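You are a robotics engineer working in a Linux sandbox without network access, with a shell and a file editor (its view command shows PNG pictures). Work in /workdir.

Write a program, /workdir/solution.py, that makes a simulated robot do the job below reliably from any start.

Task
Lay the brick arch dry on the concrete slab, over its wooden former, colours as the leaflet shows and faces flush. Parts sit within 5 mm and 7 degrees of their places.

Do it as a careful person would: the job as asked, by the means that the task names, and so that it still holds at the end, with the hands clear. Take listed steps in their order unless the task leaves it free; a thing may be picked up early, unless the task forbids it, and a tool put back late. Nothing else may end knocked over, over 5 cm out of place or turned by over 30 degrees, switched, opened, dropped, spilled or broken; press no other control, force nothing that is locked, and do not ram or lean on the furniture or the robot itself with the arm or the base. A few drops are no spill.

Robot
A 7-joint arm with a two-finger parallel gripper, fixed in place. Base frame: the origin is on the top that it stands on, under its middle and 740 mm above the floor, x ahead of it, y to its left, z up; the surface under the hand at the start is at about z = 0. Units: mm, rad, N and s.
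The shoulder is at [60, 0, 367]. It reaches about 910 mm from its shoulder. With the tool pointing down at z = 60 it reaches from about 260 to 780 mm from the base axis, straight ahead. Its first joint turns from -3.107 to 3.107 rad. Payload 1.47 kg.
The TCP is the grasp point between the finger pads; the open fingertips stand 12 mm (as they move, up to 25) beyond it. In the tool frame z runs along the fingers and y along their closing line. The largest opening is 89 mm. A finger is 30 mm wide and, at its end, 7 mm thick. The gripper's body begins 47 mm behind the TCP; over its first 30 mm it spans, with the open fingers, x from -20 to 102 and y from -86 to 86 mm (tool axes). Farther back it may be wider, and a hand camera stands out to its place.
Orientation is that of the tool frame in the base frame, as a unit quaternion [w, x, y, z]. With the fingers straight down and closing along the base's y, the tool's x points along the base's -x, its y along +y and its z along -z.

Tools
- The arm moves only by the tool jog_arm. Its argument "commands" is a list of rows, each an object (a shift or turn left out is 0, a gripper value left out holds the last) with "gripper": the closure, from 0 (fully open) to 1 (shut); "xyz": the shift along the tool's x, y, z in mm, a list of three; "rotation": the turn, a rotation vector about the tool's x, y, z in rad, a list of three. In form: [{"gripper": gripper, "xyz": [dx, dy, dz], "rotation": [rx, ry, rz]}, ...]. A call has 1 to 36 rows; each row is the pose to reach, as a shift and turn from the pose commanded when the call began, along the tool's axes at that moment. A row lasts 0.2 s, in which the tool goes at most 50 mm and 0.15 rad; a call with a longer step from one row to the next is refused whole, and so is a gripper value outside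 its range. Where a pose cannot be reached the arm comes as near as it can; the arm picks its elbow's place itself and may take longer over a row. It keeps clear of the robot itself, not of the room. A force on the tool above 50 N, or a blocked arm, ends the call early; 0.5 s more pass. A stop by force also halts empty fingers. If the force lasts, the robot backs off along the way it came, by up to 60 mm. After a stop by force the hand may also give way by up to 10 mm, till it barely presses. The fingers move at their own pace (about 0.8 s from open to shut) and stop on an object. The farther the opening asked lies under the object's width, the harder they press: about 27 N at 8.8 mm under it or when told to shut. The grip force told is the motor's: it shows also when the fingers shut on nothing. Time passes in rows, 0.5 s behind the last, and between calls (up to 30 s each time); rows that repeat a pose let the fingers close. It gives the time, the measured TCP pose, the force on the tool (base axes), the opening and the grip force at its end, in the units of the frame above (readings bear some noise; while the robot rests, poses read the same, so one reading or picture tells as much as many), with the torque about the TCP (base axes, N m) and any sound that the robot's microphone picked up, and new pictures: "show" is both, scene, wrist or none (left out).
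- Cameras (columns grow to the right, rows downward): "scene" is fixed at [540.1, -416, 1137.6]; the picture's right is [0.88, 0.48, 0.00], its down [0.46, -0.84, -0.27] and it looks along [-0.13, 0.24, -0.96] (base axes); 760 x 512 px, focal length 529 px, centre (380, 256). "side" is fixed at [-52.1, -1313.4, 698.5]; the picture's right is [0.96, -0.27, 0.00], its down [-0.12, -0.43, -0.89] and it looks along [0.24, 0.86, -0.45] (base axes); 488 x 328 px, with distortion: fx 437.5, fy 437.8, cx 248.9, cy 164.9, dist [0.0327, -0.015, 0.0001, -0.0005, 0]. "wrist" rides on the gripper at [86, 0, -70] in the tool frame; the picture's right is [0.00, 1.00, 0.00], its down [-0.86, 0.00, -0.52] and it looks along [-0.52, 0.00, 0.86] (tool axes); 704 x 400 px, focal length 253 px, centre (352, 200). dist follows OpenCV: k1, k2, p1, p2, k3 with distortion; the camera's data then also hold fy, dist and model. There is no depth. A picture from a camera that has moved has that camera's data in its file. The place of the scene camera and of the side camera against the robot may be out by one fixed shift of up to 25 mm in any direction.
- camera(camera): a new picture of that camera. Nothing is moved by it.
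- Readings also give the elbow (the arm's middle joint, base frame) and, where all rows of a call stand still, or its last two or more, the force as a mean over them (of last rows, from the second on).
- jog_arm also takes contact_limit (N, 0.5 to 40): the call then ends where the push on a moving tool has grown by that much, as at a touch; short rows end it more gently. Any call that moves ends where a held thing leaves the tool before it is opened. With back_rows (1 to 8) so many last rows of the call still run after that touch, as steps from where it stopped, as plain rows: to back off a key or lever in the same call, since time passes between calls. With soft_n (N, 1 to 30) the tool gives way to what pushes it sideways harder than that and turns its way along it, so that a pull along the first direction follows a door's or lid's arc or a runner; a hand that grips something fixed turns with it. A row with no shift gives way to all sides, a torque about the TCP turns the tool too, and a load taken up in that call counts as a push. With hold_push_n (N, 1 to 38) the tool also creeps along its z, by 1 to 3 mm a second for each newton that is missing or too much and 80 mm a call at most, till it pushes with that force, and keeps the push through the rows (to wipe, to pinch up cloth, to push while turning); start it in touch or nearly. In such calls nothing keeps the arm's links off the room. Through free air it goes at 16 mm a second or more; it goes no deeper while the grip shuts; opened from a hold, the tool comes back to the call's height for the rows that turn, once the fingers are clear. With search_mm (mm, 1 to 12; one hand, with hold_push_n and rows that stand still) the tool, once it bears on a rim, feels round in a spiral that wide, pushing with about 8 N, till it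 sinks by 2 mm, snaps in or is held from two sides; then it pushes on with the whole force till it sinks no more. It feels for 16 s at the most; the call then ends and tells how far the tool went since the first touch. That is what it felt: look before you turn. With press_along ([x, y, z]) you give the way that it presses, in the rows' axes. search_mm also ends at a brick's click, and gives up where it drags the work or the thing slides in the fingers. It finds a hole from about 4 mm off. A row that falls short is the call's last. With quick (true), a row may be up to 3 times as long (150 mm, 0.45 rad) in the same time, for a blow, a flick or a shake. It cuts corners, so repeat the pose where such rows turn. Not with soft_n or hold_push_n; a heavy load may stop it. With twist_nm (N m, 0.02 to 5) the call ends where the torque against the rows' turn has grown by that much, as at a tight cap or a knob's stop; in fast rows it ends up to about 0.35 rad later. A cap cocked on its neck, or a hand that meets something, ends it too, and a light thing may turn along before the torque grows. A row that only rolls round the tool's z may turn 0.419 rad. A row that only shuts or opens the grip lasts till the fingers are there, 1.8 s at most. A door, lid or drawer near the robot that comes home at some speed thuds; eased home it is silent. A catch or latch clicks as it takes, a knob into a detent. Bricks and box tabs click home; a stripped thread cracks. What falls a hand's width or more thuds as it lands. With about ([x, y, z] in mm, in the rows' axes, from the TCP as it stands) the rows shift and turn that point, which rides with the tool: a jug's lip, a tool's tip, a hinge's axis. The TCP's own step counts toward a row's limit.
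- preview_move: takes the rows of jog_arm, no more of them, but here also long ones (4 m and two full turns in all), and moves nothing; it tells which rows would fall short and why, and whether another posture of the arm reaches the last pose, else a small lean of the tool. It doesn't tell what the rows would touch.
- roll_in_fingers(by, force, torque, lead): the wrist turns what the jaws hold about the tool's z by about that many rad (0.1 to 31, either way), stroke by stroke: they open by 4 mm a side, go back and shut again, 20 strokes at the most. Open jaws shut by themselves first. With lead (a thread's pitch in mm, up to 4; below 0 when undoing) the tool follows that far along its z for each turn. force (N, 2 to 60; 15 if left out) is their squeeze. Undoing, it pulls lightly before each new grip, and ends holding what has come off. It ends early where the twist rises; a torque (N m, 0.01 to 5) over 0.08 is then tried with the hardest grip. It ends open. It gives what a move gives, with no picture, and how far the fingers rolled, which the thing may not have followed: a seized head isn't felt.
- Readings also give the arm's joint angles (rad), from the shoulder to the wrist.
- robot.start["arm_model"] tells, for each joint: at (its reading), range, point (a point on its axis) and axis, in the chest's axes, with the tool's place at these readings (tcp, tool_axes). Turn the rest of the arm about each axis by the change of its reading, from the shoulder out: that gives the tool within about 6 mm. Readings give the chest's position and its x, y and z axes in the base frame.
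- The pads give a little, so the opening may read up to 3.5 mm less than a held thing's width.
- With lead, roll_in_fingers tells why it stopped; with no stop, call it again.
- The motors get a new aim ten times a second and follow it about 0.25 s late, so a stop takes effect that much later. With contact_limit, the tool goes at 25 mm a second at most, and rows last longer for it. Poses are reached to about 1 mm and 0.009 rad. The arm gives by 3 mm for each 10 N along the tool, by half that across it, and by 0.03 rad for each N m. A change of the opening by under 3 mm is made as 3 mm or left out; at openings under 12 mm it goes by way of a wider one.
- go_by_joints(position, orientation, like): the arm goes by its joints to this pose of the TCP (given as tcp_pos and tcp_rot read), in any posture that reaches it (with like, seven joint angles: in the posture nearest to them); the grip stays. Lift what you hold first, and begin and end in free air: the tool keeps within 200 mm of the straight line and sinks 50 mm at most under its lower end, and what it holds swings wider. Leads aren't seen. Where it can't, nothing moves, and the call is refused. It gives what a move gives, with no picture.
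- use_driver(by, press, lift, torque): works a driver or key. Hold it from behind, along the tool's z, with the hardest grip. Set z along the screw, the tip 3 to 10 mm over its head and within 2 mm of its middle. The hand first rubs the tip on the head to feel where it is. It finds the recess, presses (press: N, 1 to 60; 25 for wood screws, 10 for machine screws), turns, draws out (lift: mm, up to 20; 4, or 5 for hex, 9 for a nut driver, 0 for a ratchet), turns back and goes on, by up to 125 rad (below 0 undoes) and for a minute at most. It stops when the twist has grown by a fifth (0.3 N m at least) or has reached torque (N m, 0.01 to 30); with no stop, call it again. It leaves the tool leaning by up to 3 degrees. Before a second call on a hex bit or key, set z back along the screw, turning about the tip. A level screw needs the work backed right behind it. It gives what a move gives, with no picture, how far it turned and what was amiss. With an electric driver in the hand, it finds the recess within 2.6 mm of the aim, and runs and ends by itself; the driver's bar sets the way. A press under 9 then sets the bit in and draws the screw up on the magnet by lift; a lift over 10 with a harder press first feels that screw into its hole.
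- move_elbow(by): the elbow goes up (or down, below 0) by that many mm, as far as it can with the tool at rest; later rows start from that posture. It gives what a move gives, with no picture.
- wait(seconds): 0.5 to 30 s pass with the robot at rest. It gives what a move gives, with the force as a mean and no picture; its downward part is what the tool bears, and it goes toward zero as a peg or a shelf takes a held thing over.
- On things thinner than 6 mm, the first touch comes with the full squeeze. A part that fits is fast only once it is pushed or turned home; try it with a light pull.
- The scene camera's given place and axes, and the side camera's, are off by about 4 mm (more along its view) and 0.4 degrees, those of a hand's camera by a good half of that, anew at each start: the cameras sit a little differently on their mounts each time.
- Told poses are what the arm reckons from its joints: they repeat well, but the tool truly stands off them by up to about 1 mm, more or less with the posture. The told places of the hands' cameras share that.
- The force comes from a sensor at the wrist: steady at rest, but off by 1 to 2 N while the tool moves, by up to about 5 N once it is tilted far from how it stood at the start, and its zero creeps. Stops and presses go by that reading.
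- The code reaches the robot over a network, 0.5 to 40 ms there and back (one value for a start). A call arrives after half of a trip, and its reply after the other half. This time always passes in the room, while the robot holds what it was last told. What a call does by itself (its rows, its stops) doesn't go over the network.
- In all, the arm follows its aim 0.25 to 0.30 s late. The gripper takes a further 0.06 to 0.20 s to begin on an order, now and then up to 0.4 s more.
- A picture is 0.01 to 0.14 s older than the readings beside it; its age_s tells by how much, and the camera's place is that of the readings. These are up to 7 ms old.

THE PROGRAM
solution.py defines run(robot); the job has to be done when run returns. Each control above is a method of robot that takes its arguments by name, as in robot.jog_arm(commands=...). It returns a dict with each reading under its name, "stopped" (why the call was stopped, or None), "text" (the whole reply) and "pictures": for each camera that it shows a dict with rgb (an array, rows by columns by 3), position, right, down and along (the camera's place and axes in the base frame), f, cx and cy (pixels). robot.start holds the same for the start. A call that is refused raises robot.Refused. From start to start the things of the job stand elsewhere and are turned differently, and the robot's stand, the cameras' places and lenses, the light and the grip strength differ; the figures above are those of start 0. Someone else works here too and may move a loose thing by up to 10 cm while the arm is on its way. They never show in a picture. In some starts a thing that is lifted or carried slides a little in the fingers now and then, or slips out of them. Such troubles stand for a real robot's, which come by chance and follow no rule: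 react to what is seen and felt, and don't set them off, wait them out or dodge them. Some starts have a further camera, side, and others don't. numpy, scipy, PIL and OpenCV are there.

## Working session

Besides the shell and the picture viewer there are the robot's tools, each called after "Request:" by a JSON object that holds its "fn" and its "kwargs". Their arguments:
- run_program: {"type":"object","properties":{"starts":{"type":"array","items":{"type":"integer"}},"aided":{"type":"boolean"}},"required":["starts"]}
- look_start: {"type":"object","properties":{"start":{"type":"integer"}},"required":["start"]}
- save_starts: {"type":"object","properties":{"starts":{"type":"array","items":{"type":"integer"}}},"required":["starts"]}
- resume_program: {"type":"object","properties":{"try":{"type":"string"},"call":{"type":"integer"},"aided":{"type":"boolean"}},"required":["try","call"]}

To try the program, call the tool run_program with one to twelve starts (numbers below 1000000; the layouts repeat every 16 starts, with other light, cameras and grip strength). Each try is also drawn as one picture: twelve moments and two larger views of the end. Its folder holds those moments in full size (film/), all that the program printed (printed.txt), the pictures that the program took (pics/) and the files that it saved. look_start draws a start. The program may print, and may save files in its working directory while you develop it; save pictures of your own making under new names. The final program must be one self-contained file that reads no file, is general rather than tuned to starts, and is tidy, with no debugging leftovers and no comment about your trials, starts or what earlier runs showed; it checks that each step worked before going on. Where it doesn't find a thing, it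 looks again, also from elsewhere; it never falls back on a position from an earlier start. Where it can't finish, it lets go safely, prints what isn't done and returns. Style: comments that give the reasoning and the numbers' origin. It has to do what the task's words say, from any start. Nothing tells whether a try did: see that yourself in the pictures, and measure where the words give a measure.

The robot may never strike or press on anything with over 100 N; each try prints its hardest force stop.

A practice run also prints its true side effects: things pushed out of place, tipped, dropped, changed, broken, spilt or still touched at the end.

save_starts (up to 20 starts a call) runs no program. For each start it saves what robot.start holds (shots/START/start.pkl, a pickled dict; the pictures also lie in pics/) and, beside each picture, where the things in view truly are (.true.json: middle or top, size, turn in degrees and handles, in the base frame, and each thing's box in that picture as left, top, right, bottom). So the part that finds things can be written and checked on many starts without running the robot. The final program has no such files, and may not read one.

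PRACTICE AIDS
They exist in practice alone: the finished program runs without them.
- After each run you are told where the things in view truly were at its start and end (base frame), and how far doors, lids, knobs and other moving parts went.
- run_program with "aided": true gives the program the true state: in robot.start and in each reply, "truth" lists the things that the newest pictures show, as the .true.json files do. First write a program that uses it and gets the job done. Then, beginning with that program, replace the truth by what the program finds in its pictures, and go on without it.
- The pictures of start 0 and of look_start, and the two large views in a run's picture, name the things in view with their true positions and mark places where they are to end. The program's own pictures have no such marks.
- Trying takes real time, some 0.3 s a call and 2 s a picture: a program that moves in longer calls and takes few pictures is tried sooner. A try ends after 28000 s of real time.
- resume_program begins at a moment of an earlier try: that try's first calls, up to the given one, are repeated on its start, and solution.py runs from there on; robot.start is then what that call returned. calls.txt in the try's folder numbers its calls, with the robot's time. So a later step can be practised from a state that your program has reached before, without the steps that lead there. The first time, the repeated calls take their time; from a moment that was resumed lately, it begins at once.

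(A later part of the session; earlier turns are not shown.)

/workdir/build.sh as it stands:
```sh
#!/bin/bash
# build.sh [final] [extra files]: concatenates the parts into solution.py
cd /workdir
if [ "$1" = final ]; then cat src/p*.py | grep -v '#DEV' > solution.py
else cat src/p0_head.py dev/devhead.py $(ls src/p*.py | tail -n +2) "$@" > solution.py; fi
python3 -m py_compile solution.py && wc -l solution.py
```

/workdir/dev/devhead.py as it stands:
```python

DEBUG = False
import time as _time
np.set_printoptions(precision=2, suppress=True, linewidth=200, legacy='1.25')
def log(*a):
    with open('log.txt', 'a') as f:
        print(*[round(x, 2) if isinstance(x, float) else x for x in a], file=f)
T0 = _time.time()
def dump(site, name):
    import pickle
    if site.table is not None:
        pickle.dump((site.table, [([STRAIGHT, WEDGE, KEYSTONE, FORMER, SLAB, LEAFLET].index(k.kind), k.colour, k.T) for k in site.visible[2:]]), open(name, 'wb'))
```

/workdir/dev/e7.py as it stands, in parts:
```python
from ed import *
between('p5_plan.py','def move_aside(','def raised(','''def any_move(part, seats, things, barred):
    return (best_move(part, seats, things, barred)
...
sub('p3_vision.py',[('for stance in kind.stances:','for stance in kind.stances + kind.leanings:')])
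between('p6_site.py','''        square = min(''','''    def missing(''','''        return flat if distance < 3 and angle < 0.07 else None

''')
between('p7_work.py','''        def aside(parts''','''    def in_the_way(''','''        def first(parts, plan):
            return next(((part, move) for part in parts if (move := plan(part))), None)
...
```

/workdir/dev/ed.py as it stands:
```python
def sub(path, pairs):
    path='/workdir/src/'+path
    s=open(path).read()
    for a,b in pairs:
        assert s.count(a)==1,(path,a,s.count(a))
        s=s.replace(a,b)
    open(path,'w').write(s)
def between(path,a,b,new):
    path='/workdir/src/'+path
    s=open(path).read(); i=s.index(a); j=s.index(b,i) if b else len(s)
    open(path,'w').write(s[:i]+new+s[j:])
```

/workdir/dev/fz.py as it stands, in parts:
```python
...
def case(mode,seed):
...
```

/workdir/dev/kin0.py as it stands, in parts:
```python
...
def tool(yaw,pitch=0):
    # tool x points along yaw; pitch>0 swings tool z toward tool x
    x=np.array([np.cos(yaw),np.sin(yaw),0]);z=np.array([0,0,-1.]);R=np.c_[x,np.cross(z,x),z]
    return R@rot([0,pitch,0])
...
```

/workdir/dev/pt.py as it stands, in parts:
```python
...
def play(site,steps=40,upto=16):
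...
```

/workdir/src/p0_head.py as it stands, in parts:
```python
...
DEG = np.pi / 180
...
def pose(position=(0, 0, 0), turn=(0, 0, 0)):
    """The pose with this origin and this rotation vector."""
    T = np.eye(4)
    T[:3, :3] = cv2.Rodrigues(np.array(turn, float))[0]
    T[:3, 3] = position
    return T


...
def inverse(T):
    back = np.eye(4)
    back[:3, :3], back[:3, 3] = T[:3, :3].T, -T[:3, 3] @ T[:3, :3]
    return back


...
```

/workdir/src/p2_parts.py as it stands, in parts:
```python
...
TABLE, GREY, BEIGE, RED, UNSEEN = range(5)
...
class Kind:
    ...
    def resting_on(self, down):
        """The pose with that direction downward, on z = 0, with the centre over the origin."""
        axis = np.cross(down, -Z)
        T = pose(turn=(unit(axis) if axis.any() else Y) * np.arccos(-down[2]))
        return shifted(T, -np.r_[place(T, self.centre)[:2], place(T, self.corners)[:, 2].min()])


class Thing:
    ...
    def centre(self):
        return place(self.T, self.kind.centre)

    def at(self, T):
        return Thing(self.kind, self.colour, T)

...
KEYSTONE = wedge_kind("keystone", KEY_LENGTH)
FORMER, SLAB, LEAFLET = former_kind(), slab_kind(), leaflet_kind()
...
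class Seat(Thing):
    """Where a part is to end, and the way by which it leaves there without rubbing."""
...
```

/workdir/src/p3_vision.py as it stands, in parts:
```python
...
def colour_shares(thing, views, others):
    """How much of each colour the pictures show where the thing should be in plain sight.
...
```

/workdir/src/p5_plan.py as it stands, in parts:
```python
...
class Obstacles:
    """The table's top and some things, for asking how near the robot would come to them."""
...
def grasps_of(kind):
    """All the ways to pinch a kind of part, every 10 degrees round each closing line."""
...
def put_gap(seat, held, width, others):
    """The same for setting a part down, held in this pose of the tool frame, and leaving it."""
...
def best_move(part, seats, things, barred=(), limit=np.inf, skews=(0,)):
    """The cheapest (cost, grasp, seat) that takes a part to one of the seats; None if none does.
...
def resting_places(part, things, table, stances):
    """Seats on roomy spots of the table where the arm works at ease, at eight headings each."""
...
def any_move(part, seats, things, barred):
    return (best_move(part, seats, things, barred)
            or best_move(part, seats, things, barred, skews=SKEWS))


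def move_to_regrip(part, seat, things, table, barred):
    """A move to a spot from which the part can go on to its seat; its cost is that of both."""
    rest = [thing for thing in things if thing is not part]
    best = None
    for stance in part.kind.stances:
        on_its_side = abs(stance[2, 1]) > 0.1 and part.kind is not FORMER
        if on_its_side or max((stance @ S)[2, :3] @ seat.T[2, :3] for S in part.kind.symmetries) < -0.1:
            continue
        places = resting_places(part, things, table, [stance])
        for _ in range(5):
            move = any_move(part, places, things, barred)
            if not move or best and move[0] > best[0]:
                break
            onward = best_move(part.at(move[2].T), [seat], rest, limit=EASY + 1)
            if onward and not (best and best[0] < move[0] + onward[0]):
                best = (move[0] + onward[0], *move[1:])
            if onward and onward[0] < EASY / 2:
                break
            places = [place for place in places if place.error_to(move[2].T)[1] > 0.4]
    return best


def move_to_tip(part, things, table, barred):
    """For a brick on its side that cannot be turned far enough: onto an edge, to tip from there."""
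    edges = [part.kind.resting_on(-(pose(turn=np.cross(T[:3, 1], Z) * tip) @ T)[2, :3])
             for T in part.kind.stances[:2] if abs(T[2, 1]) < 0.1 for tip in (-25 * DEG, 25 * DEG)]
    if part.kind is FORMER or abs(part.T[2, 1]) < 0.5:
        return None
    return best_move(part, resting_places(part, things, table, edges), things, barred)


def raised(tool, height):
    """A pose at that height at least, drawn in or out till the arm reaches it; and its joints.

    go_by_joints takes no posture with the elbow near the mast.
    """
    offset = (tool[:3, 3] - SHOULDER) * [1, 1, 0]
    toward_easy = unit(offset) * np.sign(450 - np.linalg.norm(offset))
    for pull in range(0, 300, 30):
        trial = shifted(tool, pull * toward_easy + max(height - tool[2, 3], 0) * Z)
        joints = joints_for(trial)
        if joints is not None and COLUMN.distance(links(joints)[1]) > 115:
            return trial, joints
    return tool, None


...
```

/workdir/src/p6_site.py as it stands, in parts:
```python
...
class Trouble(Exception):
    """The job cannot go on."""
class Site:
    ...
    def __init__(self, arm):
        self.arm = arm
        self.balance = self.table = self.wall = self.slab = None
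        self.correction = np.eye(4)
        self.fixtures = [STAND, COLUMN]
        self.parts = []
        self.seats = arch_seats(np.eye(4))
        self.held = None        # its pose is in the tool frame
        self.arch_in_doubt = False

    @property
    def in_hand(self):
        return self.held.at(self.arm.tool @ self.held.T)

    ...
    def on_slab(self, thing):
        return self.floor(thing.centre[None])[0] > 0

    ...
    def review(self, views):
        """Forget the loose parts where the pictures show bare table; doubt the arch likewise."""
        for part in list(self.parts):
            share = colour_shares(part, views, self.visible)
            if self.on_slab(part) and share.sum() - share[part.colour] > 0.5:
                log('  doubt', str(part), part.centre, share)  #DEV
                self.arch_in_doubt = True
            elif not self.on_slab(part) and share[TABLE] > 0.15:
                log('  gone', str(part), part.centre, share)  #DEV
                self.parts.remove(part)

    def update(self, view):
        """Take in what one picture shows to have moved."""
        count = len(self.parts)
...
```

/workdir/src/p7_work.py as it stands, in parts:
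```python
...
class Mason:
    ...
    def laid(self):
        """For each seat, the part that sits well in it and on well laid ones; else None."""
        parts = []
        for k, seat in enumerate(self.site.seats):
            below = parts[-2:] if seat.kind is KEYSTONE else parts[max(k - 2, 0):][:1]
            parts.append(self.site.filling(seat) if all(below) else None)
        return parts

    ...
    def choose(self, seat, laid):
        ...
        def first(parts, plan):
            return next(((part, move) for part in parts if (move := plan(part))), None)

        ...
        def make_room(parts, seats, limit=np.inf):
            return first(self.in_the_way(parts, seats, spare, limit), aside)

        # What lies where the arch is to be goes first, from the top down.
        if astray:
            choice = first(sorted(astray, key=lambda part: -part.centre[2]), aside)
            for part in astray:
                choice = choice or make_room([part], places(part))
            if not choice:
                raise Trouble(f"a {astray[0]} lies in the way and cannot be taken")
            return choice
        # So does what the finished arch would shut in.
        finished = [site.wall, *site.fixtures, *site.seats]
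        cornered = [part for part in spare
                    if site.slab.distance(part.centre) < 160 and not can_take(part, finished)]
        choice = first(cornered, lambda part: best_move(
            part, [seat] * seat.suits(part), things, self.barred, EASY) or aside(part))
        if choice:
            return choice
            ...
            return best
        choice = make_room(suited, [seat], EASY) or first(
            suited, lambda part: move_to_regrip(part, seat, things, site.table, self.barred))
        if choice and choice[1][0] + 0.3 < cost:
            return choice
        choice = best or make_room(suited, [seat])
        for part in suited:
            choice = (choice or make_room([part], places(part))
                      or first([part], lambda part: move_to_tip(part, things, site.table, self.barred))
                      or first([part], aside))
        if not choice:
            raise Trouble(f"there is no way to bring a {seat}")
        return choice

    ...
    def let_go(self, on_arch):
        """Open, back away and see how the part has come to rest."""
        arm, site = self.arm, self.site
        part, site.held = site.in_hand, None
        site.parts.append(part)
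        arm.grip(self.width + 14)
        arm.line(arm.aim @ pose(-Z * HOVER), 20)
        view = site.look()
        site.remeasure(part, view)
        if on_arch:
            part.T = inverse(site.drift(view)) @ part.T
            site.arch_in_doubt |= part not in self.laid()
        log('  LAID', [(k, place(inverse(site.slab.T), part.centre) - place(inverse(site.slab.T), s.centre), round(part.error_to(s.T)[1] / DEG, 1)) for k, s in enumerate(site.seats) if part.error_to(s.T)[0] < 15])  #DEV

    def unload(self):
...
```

View /workdir/runs/014_start101/film.png

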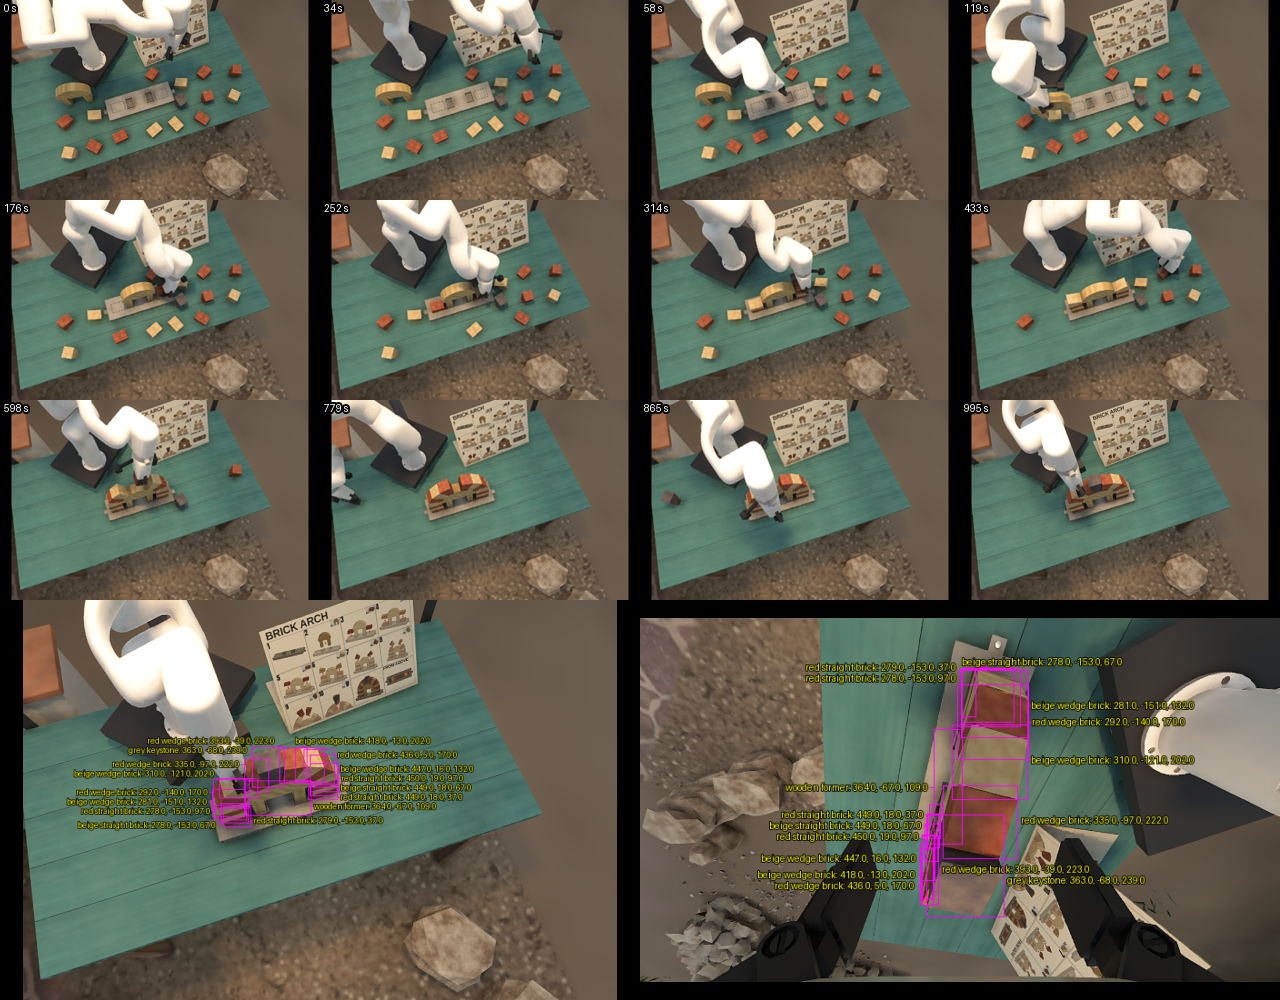

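```bash
cd /workdir; grep -v "^    jog" runs/014_start101/log.txt | awk '/^MOVE 15/{f=1} f' | cut -c1-200 | head -50; grep -h REFUSED runs/014*/log.txt; cat dev/ov.py; cat dev/pics.py
```

```text
MOVE 15 grey keystone [566.33  17.31  46.58] -> [363.59 -67.63 242.8 ] cost 0.0 w 50.0 lean 0 0 real 4709.98
  refit grey keystone [565.79  17.39  46.47] moved [-0.54  0.08 -0.11] 0.16 match 0.87 True
  held [-0.26 -0.28  0.5 ] [0.08 0.14 0.1 ] match 0.97
  doubt wooden former [363.68 -67.88 124.82] [0.   0.76 0.12 0.  ]
  cannot put True True 6.38
  held [-0.   -0.01  0.02] [ 0.02  0.   -0.01] match 0.97
  held [-0.2   0.03  0.54] [-0.06 -0.28  0.22] match 0.94
  slid? [0.07 0.15] match 0.93 0.93
  slid? [0.05 0.17] match 0.93 0.92
  at [0.22 0.13 0.56] 0.15 F [ 0.1 -0.6  0. ]
  outcome seated
  refit grey keystone [-143.33 -325.47   46.4 ] moved [-0.54  0.67 -0.82] 0.39 match 0.82 True
  LAID []
  ARCH [[0.7, 0.4], [1.1, 0.3], [0.2, 0.5], [1.0, 1.3], [1.1, 1.6], [0.4, 0.7], [1.0, 1.3], [0.6, 0.9], [1.8, 0.5], [0.6, 0.6], [1.3, 0.5], [0.6, 0.3], [1.6, 1.4], [1.0, 0.4], [1.3, 0.4], [601.7, 58.6
MOVE 15 grey keystone [-143.33 -325.47   46.4 ] -> [363.59 -67.63 242.8 ] cost 0.0 w 50.0 lean 0 0 real 4770.39
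  refit grey keystone [-143.19 -325.13   46.43] moved [0.14 0.34 0.03] 0.01 match 0.81 True
  held [-1.35 -0.01  0.9 ] [ 0.01 -0.23 -0.35] match 0.9
  doubt wooden former [363.68 -67.88 124.82] [0.   0.52 0.44 0.  ]
  cannot put True True 7.1
  held [ 0.01  0.02 -0.02] [ 0.01  0.   -0.12] match 0.92
  held [ 0.02 -0.   -0.01] [ 0.02 -0.06  0.2 ] match 0.9
  slid? [0.03 0.09] match 0.92 0.91
  slid? [0.07 0.09] match 0.92 0.92
  at [-0.11 -0.03  0.1 ] 0.3 F [0.  0.1 0.3]
  outcome seated
  refit grey keystone [-143.67 -325.65   46.41] moved [-0.76  0.83 -0.35] 0.12 match 0.81 True
  LAID []
  ARCH [[0.7, 0.4], [1.1, 0.3], [0.2, 0.5], [1.0, 1.3], [1.1, 1.6], [0.4, 0.7], [1.0, 1.3], [0.6, 0.9], [1.8, 0.5], [0.6, 0.6], [1.3, 0.5], [0.6, 0.3], [1.6, 1.4], [1.0, 0.4], [1.3, 0.4], [602.0, 58.0
MOVE 15 grey keystone [-143.67 -325.65   46.41] -> [363.59 -67.63 242.8 ] cost 0.0 w 50.0 lean 0 0 real 4839.14
  refit grey keystone [-143.85 -325.67   46.39] moved [-0.18 -0.02 -0.02] 0.04 match 0.8 True
  held [-0.57  0.44 -0.01] [-0.09  0.14  0.2 ] match 0.89
  doubt wooden former [363.68 -67.88 124.82] [0.   0.51 0.45 0.  ]
  cannot put True True 7.07
  held [ 0.   -0.02 -0.  ] [-0.05 -0.01  0.12] match 0.9
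  held [-0.15  0.03  0.73] [ 0.16 -0.32  0.01] match 0.92
  slid? [0.03 0.05] match 0.94 0.94
  slid? [0.01 0.05] match 0.94 0.93
  at [0.29 0.25 0.22] 0.2 F [0.  0.2 0.2]
  outcome seated
  refit grey keystone [-143.27 -325.41   46.39] moved [-0.44  0.59 -0.48] 0.26 match 0.87 True
  LAID []
  ARCH [[0.7, 0.4], [1.1, 0.3], [0.2, 0.5], [1.0, 1.3], [1.1, 1.6], [0.4, 0.7], [1.0, 1.3], [0.6, 0.9], [1.8, 0.5], [0.6, 0.6], [1.3, 0.5], [0.6, 0.3], [1.6, 1.4], [1.0, 0.4], [1.3, 0.4], [601.6, 58.2
MOVE 15 grey keystone [-143.27 -325.41   46.39] -> [363.59 -67.63 242.8 ] cost 0.0 w 50.0 lean 0 0 real 4906.59
  refit grey keystone [-143.36 -324.93   46.44] moved [-0.1   0.48  0.04] 0.16 match 0.77 True
  held [-0.73 -0.53  0.01] [ 0.06  0.33 -0.05] match 0.97
  doubt wooden former [363.68 -67.88 124.82] [0.   0.62 0.25 0.  ]
  cannot put True True 5.67
  held [-0.02  0.01  0.01] [ 0.    0.01 -0.03] match 0.96
  held [-0.18  0.    0.93] [-0.1  -0.58  0.15] match 0.94
  slid? [0.05 0.12] match 0.94 0.94
  REFUSED [-1.63 -0.85 -0.04  2.83  0.1   1.28 -2.36] [-0.96 -0.54 -0.02  2.64  0.15  1.06 -1.78]
  REFUSED [-0.68  0.19  0.94  2.3   1.73 -0.25 -0.3 ] [-0.2  -0.25  0.47  2.61  1.06  0.31 -0.9 ]
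# ov.py run state t [t..]: the wrist pictures at these robot times with the dumped state's edges drawn in
import re; from pt import *; import pics as P; from cm import load,balance
def view_at(run,t,opening=88.8):
    L=open(f'/workdir/runs/{run}/log.txt').read().splitlines()
    v=[float(x) for x in re.findall(r'-?\d+\.?\d*(?:e-?\d+)?',next(l for l in L if l.startswith('slab')))]
    f=min(P.listing('/workdir/runs/'+run),key=lambda p:abs(p[0]-t))[1]
    return View(load(run,int(f.split('/')[-1][:-10])),balance(run),pose(v[6:9],np.array(v[9:12])/1000),opening)
def overlay(v,things,vis,sc=1):
    im=cv2.resize(v.rgb.astype(np.uint8)[...,::-1],None,fx=sc,fy=sc)
    for t in things:
        p,_,off,c,_=v.edges(t,vis,2)
        for (x,y),o,cc in zip((v.project(p)[0]+.5)*sc,off,c): cv2.circle(im,(int(x),int(y)),1,(0,255,0) if abs(o)<1.3 and cc>8 else (255,0,255),-1)
    return im
if __name__=='__main__':
    run=sys.argv[1]; s=world(run,sys.argv[2]); ims=[overlay(view_at(run,float(t)),s.parts,s.visible) for t in sys.argv[3:]]
    ims+=[ims[0]*0]*(len(ims)%2*(len(ims)>1))
    cv2.imwrite('/workdir/v/a.png',np.vstack([np.hstack(ims[k:k+2]) for k in range(0,len(ims),2)]))
# pics.py run cols scale t0-t1 ...: montage of the wrist pictures taken in these spans of robot time -> v/a.png
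import sys,glob,cv2,numpy as np,os
def listing(run):
    ts=[float(l.split()[1]) for l in open(run+'/calls.txt') if l.split()[-1]=='camera']
    fs=sorted(glob.glob(run+'/pics/*_wrist.png'),key=lambda f:int(os.path.basename(f).split('_')[0]))[1:]
    return list(zip(ts,fs))
if __name__=='__main__':
    run='/workdir/runs/'+sys.argv[1]; cols=int(sys.argv[2]); sc=float(sys.argv[3]); ims=[]
    for t,f in listing(run):
        if any(float(a.split('-')[0])<=t<=float(a.split('-')[1]) for a in sys.argv[4:]):
            im=cv2.resize(cv2.imread(f),None,fx=sc,fy=sc,interpolation=cv2.INTER_AREA if sc<1 else cv2.INTER_CUBIC)
            cv2.putText(im,f'{t} {os.path.basename(f)[:-10]}',(4,14),0,.5,(0,255,255)); ims.append(im)
    ims+=[ims[0]*0]*(-len(ims)%cols)
    cv2.imwrite('/workdir/v/a.png',np.vstack([np.hstack(ims[k:k+cols]) for k in range(0,len(ims),cols)]))
```

```bash
cd /workdir/dev; cat cm.py; python3 pics.py 014_start101 2 0.9 699-701 762-764 826-828 950-965
```

```text
# cm.py run n n ...: colour map beside the picture, cropped to the middle
import sys,json,cv2,numpy as np
sys.path.insert(0,'/workdir'); from solution import *
import glob
def load(run,n):
    f=f'/workdir/runs/{run}/pics/{n:03d}_wrist'
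    p=json.load(open(f+'.json')); p['rgb']=cv2.imread(f+'.png')[...,::-1]; p['opening']=88.8
    return p
def balance(run):
    fs=sorted(glob.glob(f'/workdir/runs/{run}/pics/*_wrist.png'))[1:12]
    return np.median([h for h in (table_hue(cv2.imread(f)[...,::-1]) for f in fs) if h],0)
PAL=np.array([[0,120,120],[128,128,128],[220,200,120],[200,40,30],[0,0,0]],np.uint8)
if __name__=='__main__':
    run=sys.argv[1]; b=balance(run); rows=[]
    for n in sys.argv[2:]:
        p=load(run,int(n)); v=View(p,b)
        w,y,g=hues(p['rgb'])
        wm=cv2.applyColorMap(np.clip((w-b[0]-0.3)/0.9*255,0,255).astype(np.uint8),cv2.COLORMAP_JET)[...,::-1]
        rows.append(np.hstack([cv2.resize(i[60:300,180:500],None,fx=1.4,fy=1.4,interpolation=cv2.INTER_NEAREST) for i in (p['rgb'],PAL[v.colours],wm)]))
    cv2.imwrite('/workdir/v/a.png',np.vstack(rows)[...,::-1]); print(b)
```

View /workdir/v/a.png

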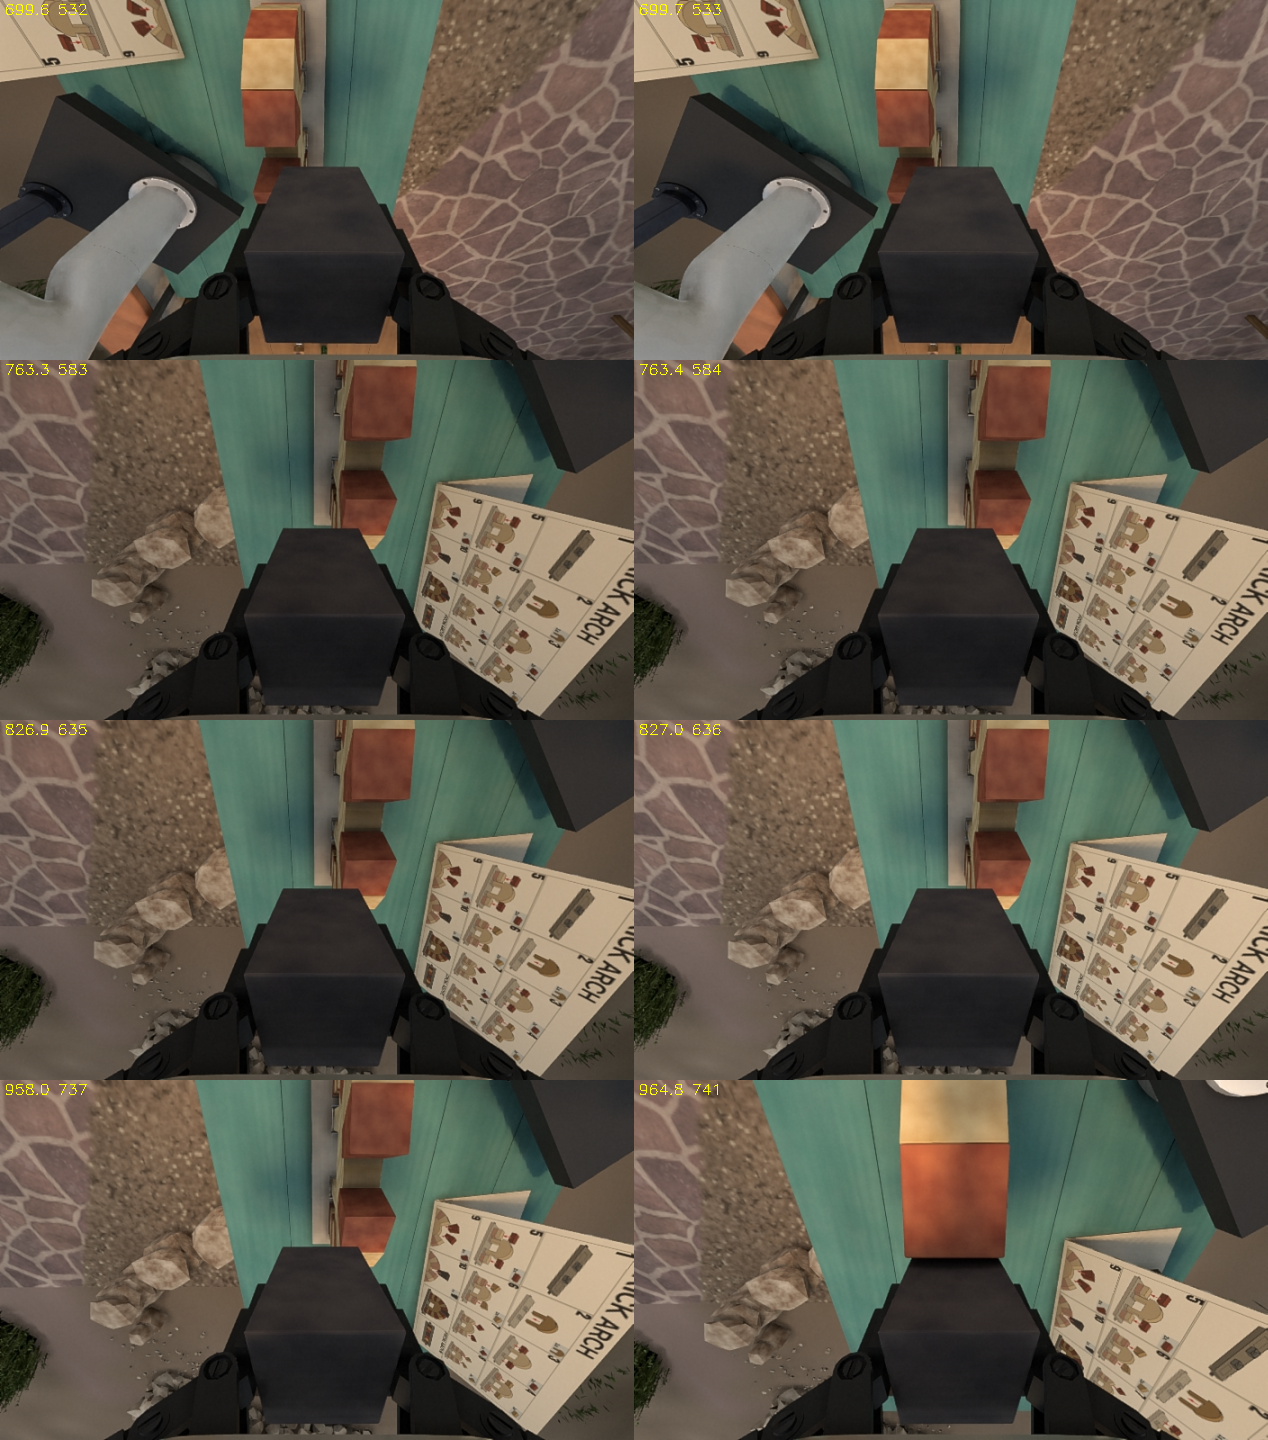

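```bash
cd /workdir/dev; cat ed.py; cat why.py; cat > t3.py <<'E'
from fz import *
for seed in map(int,sys.argv[1:]):
    s,k,p=case('drop',seed); print(seed,k,p,p.centre.round(),p.T[2,:3].round(2))
    seat=s.seats[k]; things=s.obstacles; rest=[t for t in things if t is not p]
    print(' direct',(m:=best_move(p,[seat],things)) and m[0])
    for st in p.kind.stances:
        pl=resting_places(p,things,s.table,[st]); m=any_move(p,pl,things,[])
        on=m and best_move(p.at(m[2].T),[seat],rest)
        print(' stance',st[2,:3].round(2),len(pl),m and round(m[0],2),on and round(on[0],2))
    print(play(s,6,k+1))
E
python3 t3.py 179 216
```

```text
def sub(path, pairs):
    path='/workdir/src/'+path
    s=open(path).read()
    for a,b in pairs:
        assert s.count(a)==1,(path,a,s.count(a))
        s=s.replace(a,b)
    open(path,'w').write(s)
def between(path,a,b,new):
    path='/workdir/src/'+path
    s=open(path).read(); i=s.index(a); j=s.index(b,i) if b else len(s)
    open(path,'w').write(s[:i]+new+s[j:])
from pt import *
import collections
def why(part,things,maxlean=76):
    rest=[t for t in things if t is not part]; o,e=Obstacles(rest),Obstacles(rest+[part]); sh=way_off(part); best=[]
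    for g in grasps_of(part.kind):
        lean=np.degrees(np.arccos(-(part.T@g.T)[2,2]*.99999))
        if lean<maxlean:
            v=[]
            for x in pick_gap(part,g,sh,o,e):
                v.append(x)
                if x<-8: break
            best.append((min(v),int(np.argmin(v)),round(lean),round(g.width),round(g.bearing,2),(part.T@g.T)[:3,0].round(1),np.round(v[:5])))
    best.sort(key=lambda b:-b[0]); print(part.centre,part.T[2,:3],sh,sum(b[0]>2.5 for b in best))
    seen=set()
    for b in best:
        k=(b[2],b[3],tuple(b[5]))
        if k not in seen and len(seen)<5: seen.add(k); print('  ',round(b[0],1),*b[1:])
def near(s,xy): return min(s.parts,key=lambda p:np.linalg.norm(p.centre[:2]-xy))
if __name__=='__main__':
    s=world('013_start7','last'); p=near(s,[103,252]); why(p,s.obstacles); why(p,[s.wall]+s.fixtures)
    s8=world('013_start8','last'); p=near(s8,[506,685]); why(p,s8.obstacles); why(p,[s8.wall]+s8.fixtures)
    cv2.imwrite('/workdir/v/a.png',np.hstack([draw(s)[:,80:480],draw(s8)[:,80:480]]))
179 15 grey keystone [650.  -2.  37.] [-0.  0. -1.]
 direct None
 stance [-0.  0.  1.] 32 None None
 stance [-0.98  0.    0.17] 32 1.81 None
 stance [-0.  0. -1.] 32 0.0 None
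 stance [ 0. -1.  0.] 32 2.64 None
['15 ASIDE[650  -2  37]:0.0 6s', '15 ASIDE[ 159 -376   37]:0.0 6s', '15 ASIDE[   9 -401   37]:0.0 5s', '15 ASIDE[ -91 -301   37]:0.0', '15 ASIDE[ -16 -376   37]:0.0 5s', '15 ASIDE[ -16 -376   37]:0.0 5s', 'TROUBLE endless']
216 15 grey keystone [292. 511.  37.] [-0.  0. -1.]
 direct None
 stance [-0.  0.  1.] 32 None None
 stance [-0.98  0.    0.17] 32 1.88 None
 stance [-0.  0. -1.] 32 0.0 None
 stance [ 0. -1.  0.] 32 2.64 None
['15 ASIDE[292 511  37]:0.0 6s', '15 ASIDE[ 256 -337   37]:0.0 6s', '15 ASIDE[ 356 -287   37]:0.0 7s', '15 ASIDE[ 456 -337   37]:0.0 7s', '15 ASIDE[ 256 -337   37]:0.0 5s', '15 ASIDE[ 456 -337   37]:0.0 7s', 'TROUBLE endless']
```

```bash
cd /workdir/dev; cat > t4.py <<'E'
from fz import *
import collections
for seed in map(int,sys.argv[1:]):
    s,k,p=case('drop',seed); seat=s.seats[k]; things=s.obstacles; rest=[t for t in things if t is not p]
    pl=resting_places(p,things,s.table,[p.kind.stances[1]])
    for e in pl[:16]:
        q=p.at(e.T); a=best_move(p,[e],things); b=best_move(q,[seat],rest)
        print(e.centre.round(),e.T[:2,2].round(1),a and round(a[0],2),b and (round(b[0],2),round(np.degrees(np.arccos(-(e.T@b[1].T)[2,2]))),round(np.degrees(np.arccos(-(b[2].T@b[1].T)[2,2])))))
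    o=Obstacles(rest); res=collections.defaultdict(lambda:-99)
    for g in grasps_of(KEYSTONE):
        for S in KEYSTONE.symmetries:
            end=Seat(seat.kind,seat.colour,seat.T@S,seat.way_out); tool=end.T@g.T
            lean=round(np.degrees(np.arccos(-tool[2,2]*.99999)))
            if lean<76 and abs(g.T[1,1])>.9:
                key=(lean,'camup' if tool[2,0]>0 else 'camdown')
                v=list(put_gap(end,inverse(g.T),g.width,o)); 
                if min(v)>res[key]: res[key]=min(v); res[key+(1,)]=int(np.argmin(v))
    print({k:round(v,1) for k,v in sorted(res.items())})
E
python3 t4.py 179
```

```text
[ 284. -376.   23.] [ 0.5 -0.8] None None
[ 284. -376.   23.] [ 1.  -0.2] 1.88 None
[ 284. -376.   23.] [0.8 0.5] 1.81 None
[ 284. -376.   23.] [0.2 1. ] 1.81 None
[ 284. -376.   23.] [-0.5  0.8] 1.81 None
[ 284. -376.   23.] [-1.   0.2] 1.81 None
[ 284. -376.   23.] [-0.8 -0.5] 1.81 None
[ 284. -376.   23.] [-0.2 -1. ] None None
[ 159. -376.   23.] [ 0.3 -1. ] None None
[ 159. -376.   23.] [ 0.9 -0.5] 1.94 None
[ 159. -376.   23.] [1.  0.3] 1.81 None
[ 159. -376.   23.] [0.5 0.9] 1.81 None
[ 159. -376.   23.] [-0.3  1. ] 1.81 None
[ 159. -376.   23.] [-0.9  0.5] 1.81 None
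[ 159. -376.   23.] [-1.  -0.3] 1.81 None
[ 159. -376.   23.] [-0.5 -0.9] 2.58 None
{(0, 'camdown'): 6.9, (0, 'camdown', 1): 0, (0, 'camup'): 6.9, (0, 'camup', 1): 0, (10, 'camdown'): 5.8, (10, 'camdown', 1): 0, (10, 'camup'): 5.8, (10, 'camup', 1): 0, (20, 'camdown'): 2.1, (20, 'camdown', 1): 0, (20, 'camup'): 2.1, (20, 'camup', 1): 0, (30, 'camdown'): 0.2, (30, 'camdown', 1): 0, (30, 'camup'): 0.2, (30, 'camup', 1): 0, (40, 'camdown'): -0.0, (40, 'camdown', 1): 8, (40, 'camup'): -0.0, (40, 'camup', 1): 8, (50, 'camdown'): -2.0, (50, 'camdown', 1): 0, (50, 'camup'): -2.0, (50, 'camup', 1): 0, (60, 'camdown'): -12.5, (60, 'camdown', 1): 0, (60, 'camup'): -2.0, (60, 'camup', 1): 5, (70, 'camdown'): -21.5, (70, 'camdown', 1): 0, (70, 'camup'): -5.2, (70, 'camup', 1): 0}
```

```bash
cd /workdir/dev; cat > e8.py <<'E'
from ed import *
sub('p6_site.py',[
("""        self.arch_in_doubt = False

    @property
    def in_hand""","""        self.arch_in_doubt = False
        self.queried = []       # parts of the arch that have looked wrong since it last grew

    @property
    def in_hand"""),
("""        \"\"\"Forget the loose parts where the pictures show bare table; doubt the arch likewise.\"\"\"
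        for part in list(self.parts):
            share = colour_shares(part, views, self.visible)
            if self.on_slab(part) and share.sum() - share[part.colour] > 0.5:
                log('  doubt', str(part), part.centre, share)  #DEV
                self.arch_in_doubt = True
""","""        \"\"\"Forget the loose parts where the pictures show bare table; doubt the arch likewise.

        In the shade between the bricks the former looks grey, so that does not count against it.
        \"\"\"
        for part in list(self.parts):
            share = colour_shares(part, views, self.visible)
            wrong = share.sum() - share[part.colour] - share[GREY] * (part.kind is FORMER)
            if self.on_slab(part) and wrong > 0.5 and part not in self.queried:
                log('  doubt', str(part), part.centre, share)  #DEV
                self.queried.append(part)
                self.arch_in_doubt = True
"""),
])
sub('p7_work.py',[
("""            site.arch_in_doubt |= part not in self.laid()
""","""            site.arch_in_doubt |= part not in self.laid()
            site.queried.clear()
"""),
("""                      or first([part], lambda part: move_to_tip(part, things, site.table, self.barred))
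""","""                      or first([part], lambda part: move_to_turn(part, seat, things, site.table, self.barred))
"""),
("""        if not choice:
            raise Trouble(f"there is no way to bring a {seat}")
""","""        if not choice:
            raise Trouble(f"there is no way to bring a {seat}")
"""),
])
sub('p5_plan.py',[
("""        on_its_side = abs(stance[2, 1]) > 0.1 and part.kind is not FORMER
        if on_its_side or max((stance @ S)[2, :3] @ seat.T[2, :3] for S in part.kind.symmetries) < -0.1:
            continue
""","""        if on_its_side(part.at(stance)) or likeness(stance, seat) < -0.1:
            continue
"""),
("""def move_to_regrip(""",'''def on_its_side(part):
    """Whether a brick lies on one of the faces that show in the arch, by which it is laid."""
    return part.kind is not FORMER and abs(part.T[2, 1]) > 0.5


def likeness(T, seat):
    """The cosine of the tilt that brings a part from this pose to that in its seat."""
    return max((T @ S)[2, :3] @ seat.T[2, :3] for S in seat.kind.symmetries)


def move_to_regrip('''),
])
between('p5_plan.py','def move_to_tip','def raised','''def move_to_turn(part, seat, things, table, barred):
    """For a part that is too far round for one fresh grip: to a stance nearer to its seat's.

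    A brick on its side may also be set on an edge, 25 degrees short, to tip the rest of the way.
    """
    kind = part.kind
    trials = [[T] for T in sorted(kind.stances, key=lambda T: -likeness(T, seat))
              if likeness(T, seat) > likeness(part.T, seat) + 0.1 and not on_its_side(part.at(T))]
    if on_its_side(part):
        trials.append([kind.resting_on(-(pose(turn=np.cross(T[:3, 1], Z) * tip) @ T)[2, :3])
                       for T in kind.stances[:2] if not on_its_side(part.at(T))
                       for tip in (-25 * DEG, 25 * DEG)])
    moves = (best_move(part, resting_places(part, things, table, stances), things, barred)
             for stances in trials)
    return next(filter(None, moves), None)


''')
E
python3 e8.py; cd ..; ./build.sh; cd dev; python3 t3.py 179 216 | grep "^\["
```

```text
2042 solution.py
['15 ASIDE[650  -2  37]:1.8 w50 60/40 6s', '15 ASIDE[  59 -426   23]:1.3', '15:0.0']
['15 ASIDE[292 511  37]:1.9 w50 40/60 6s', '15 ASIDE[ 406 -162   23]:1.3', '15:0.0']
```

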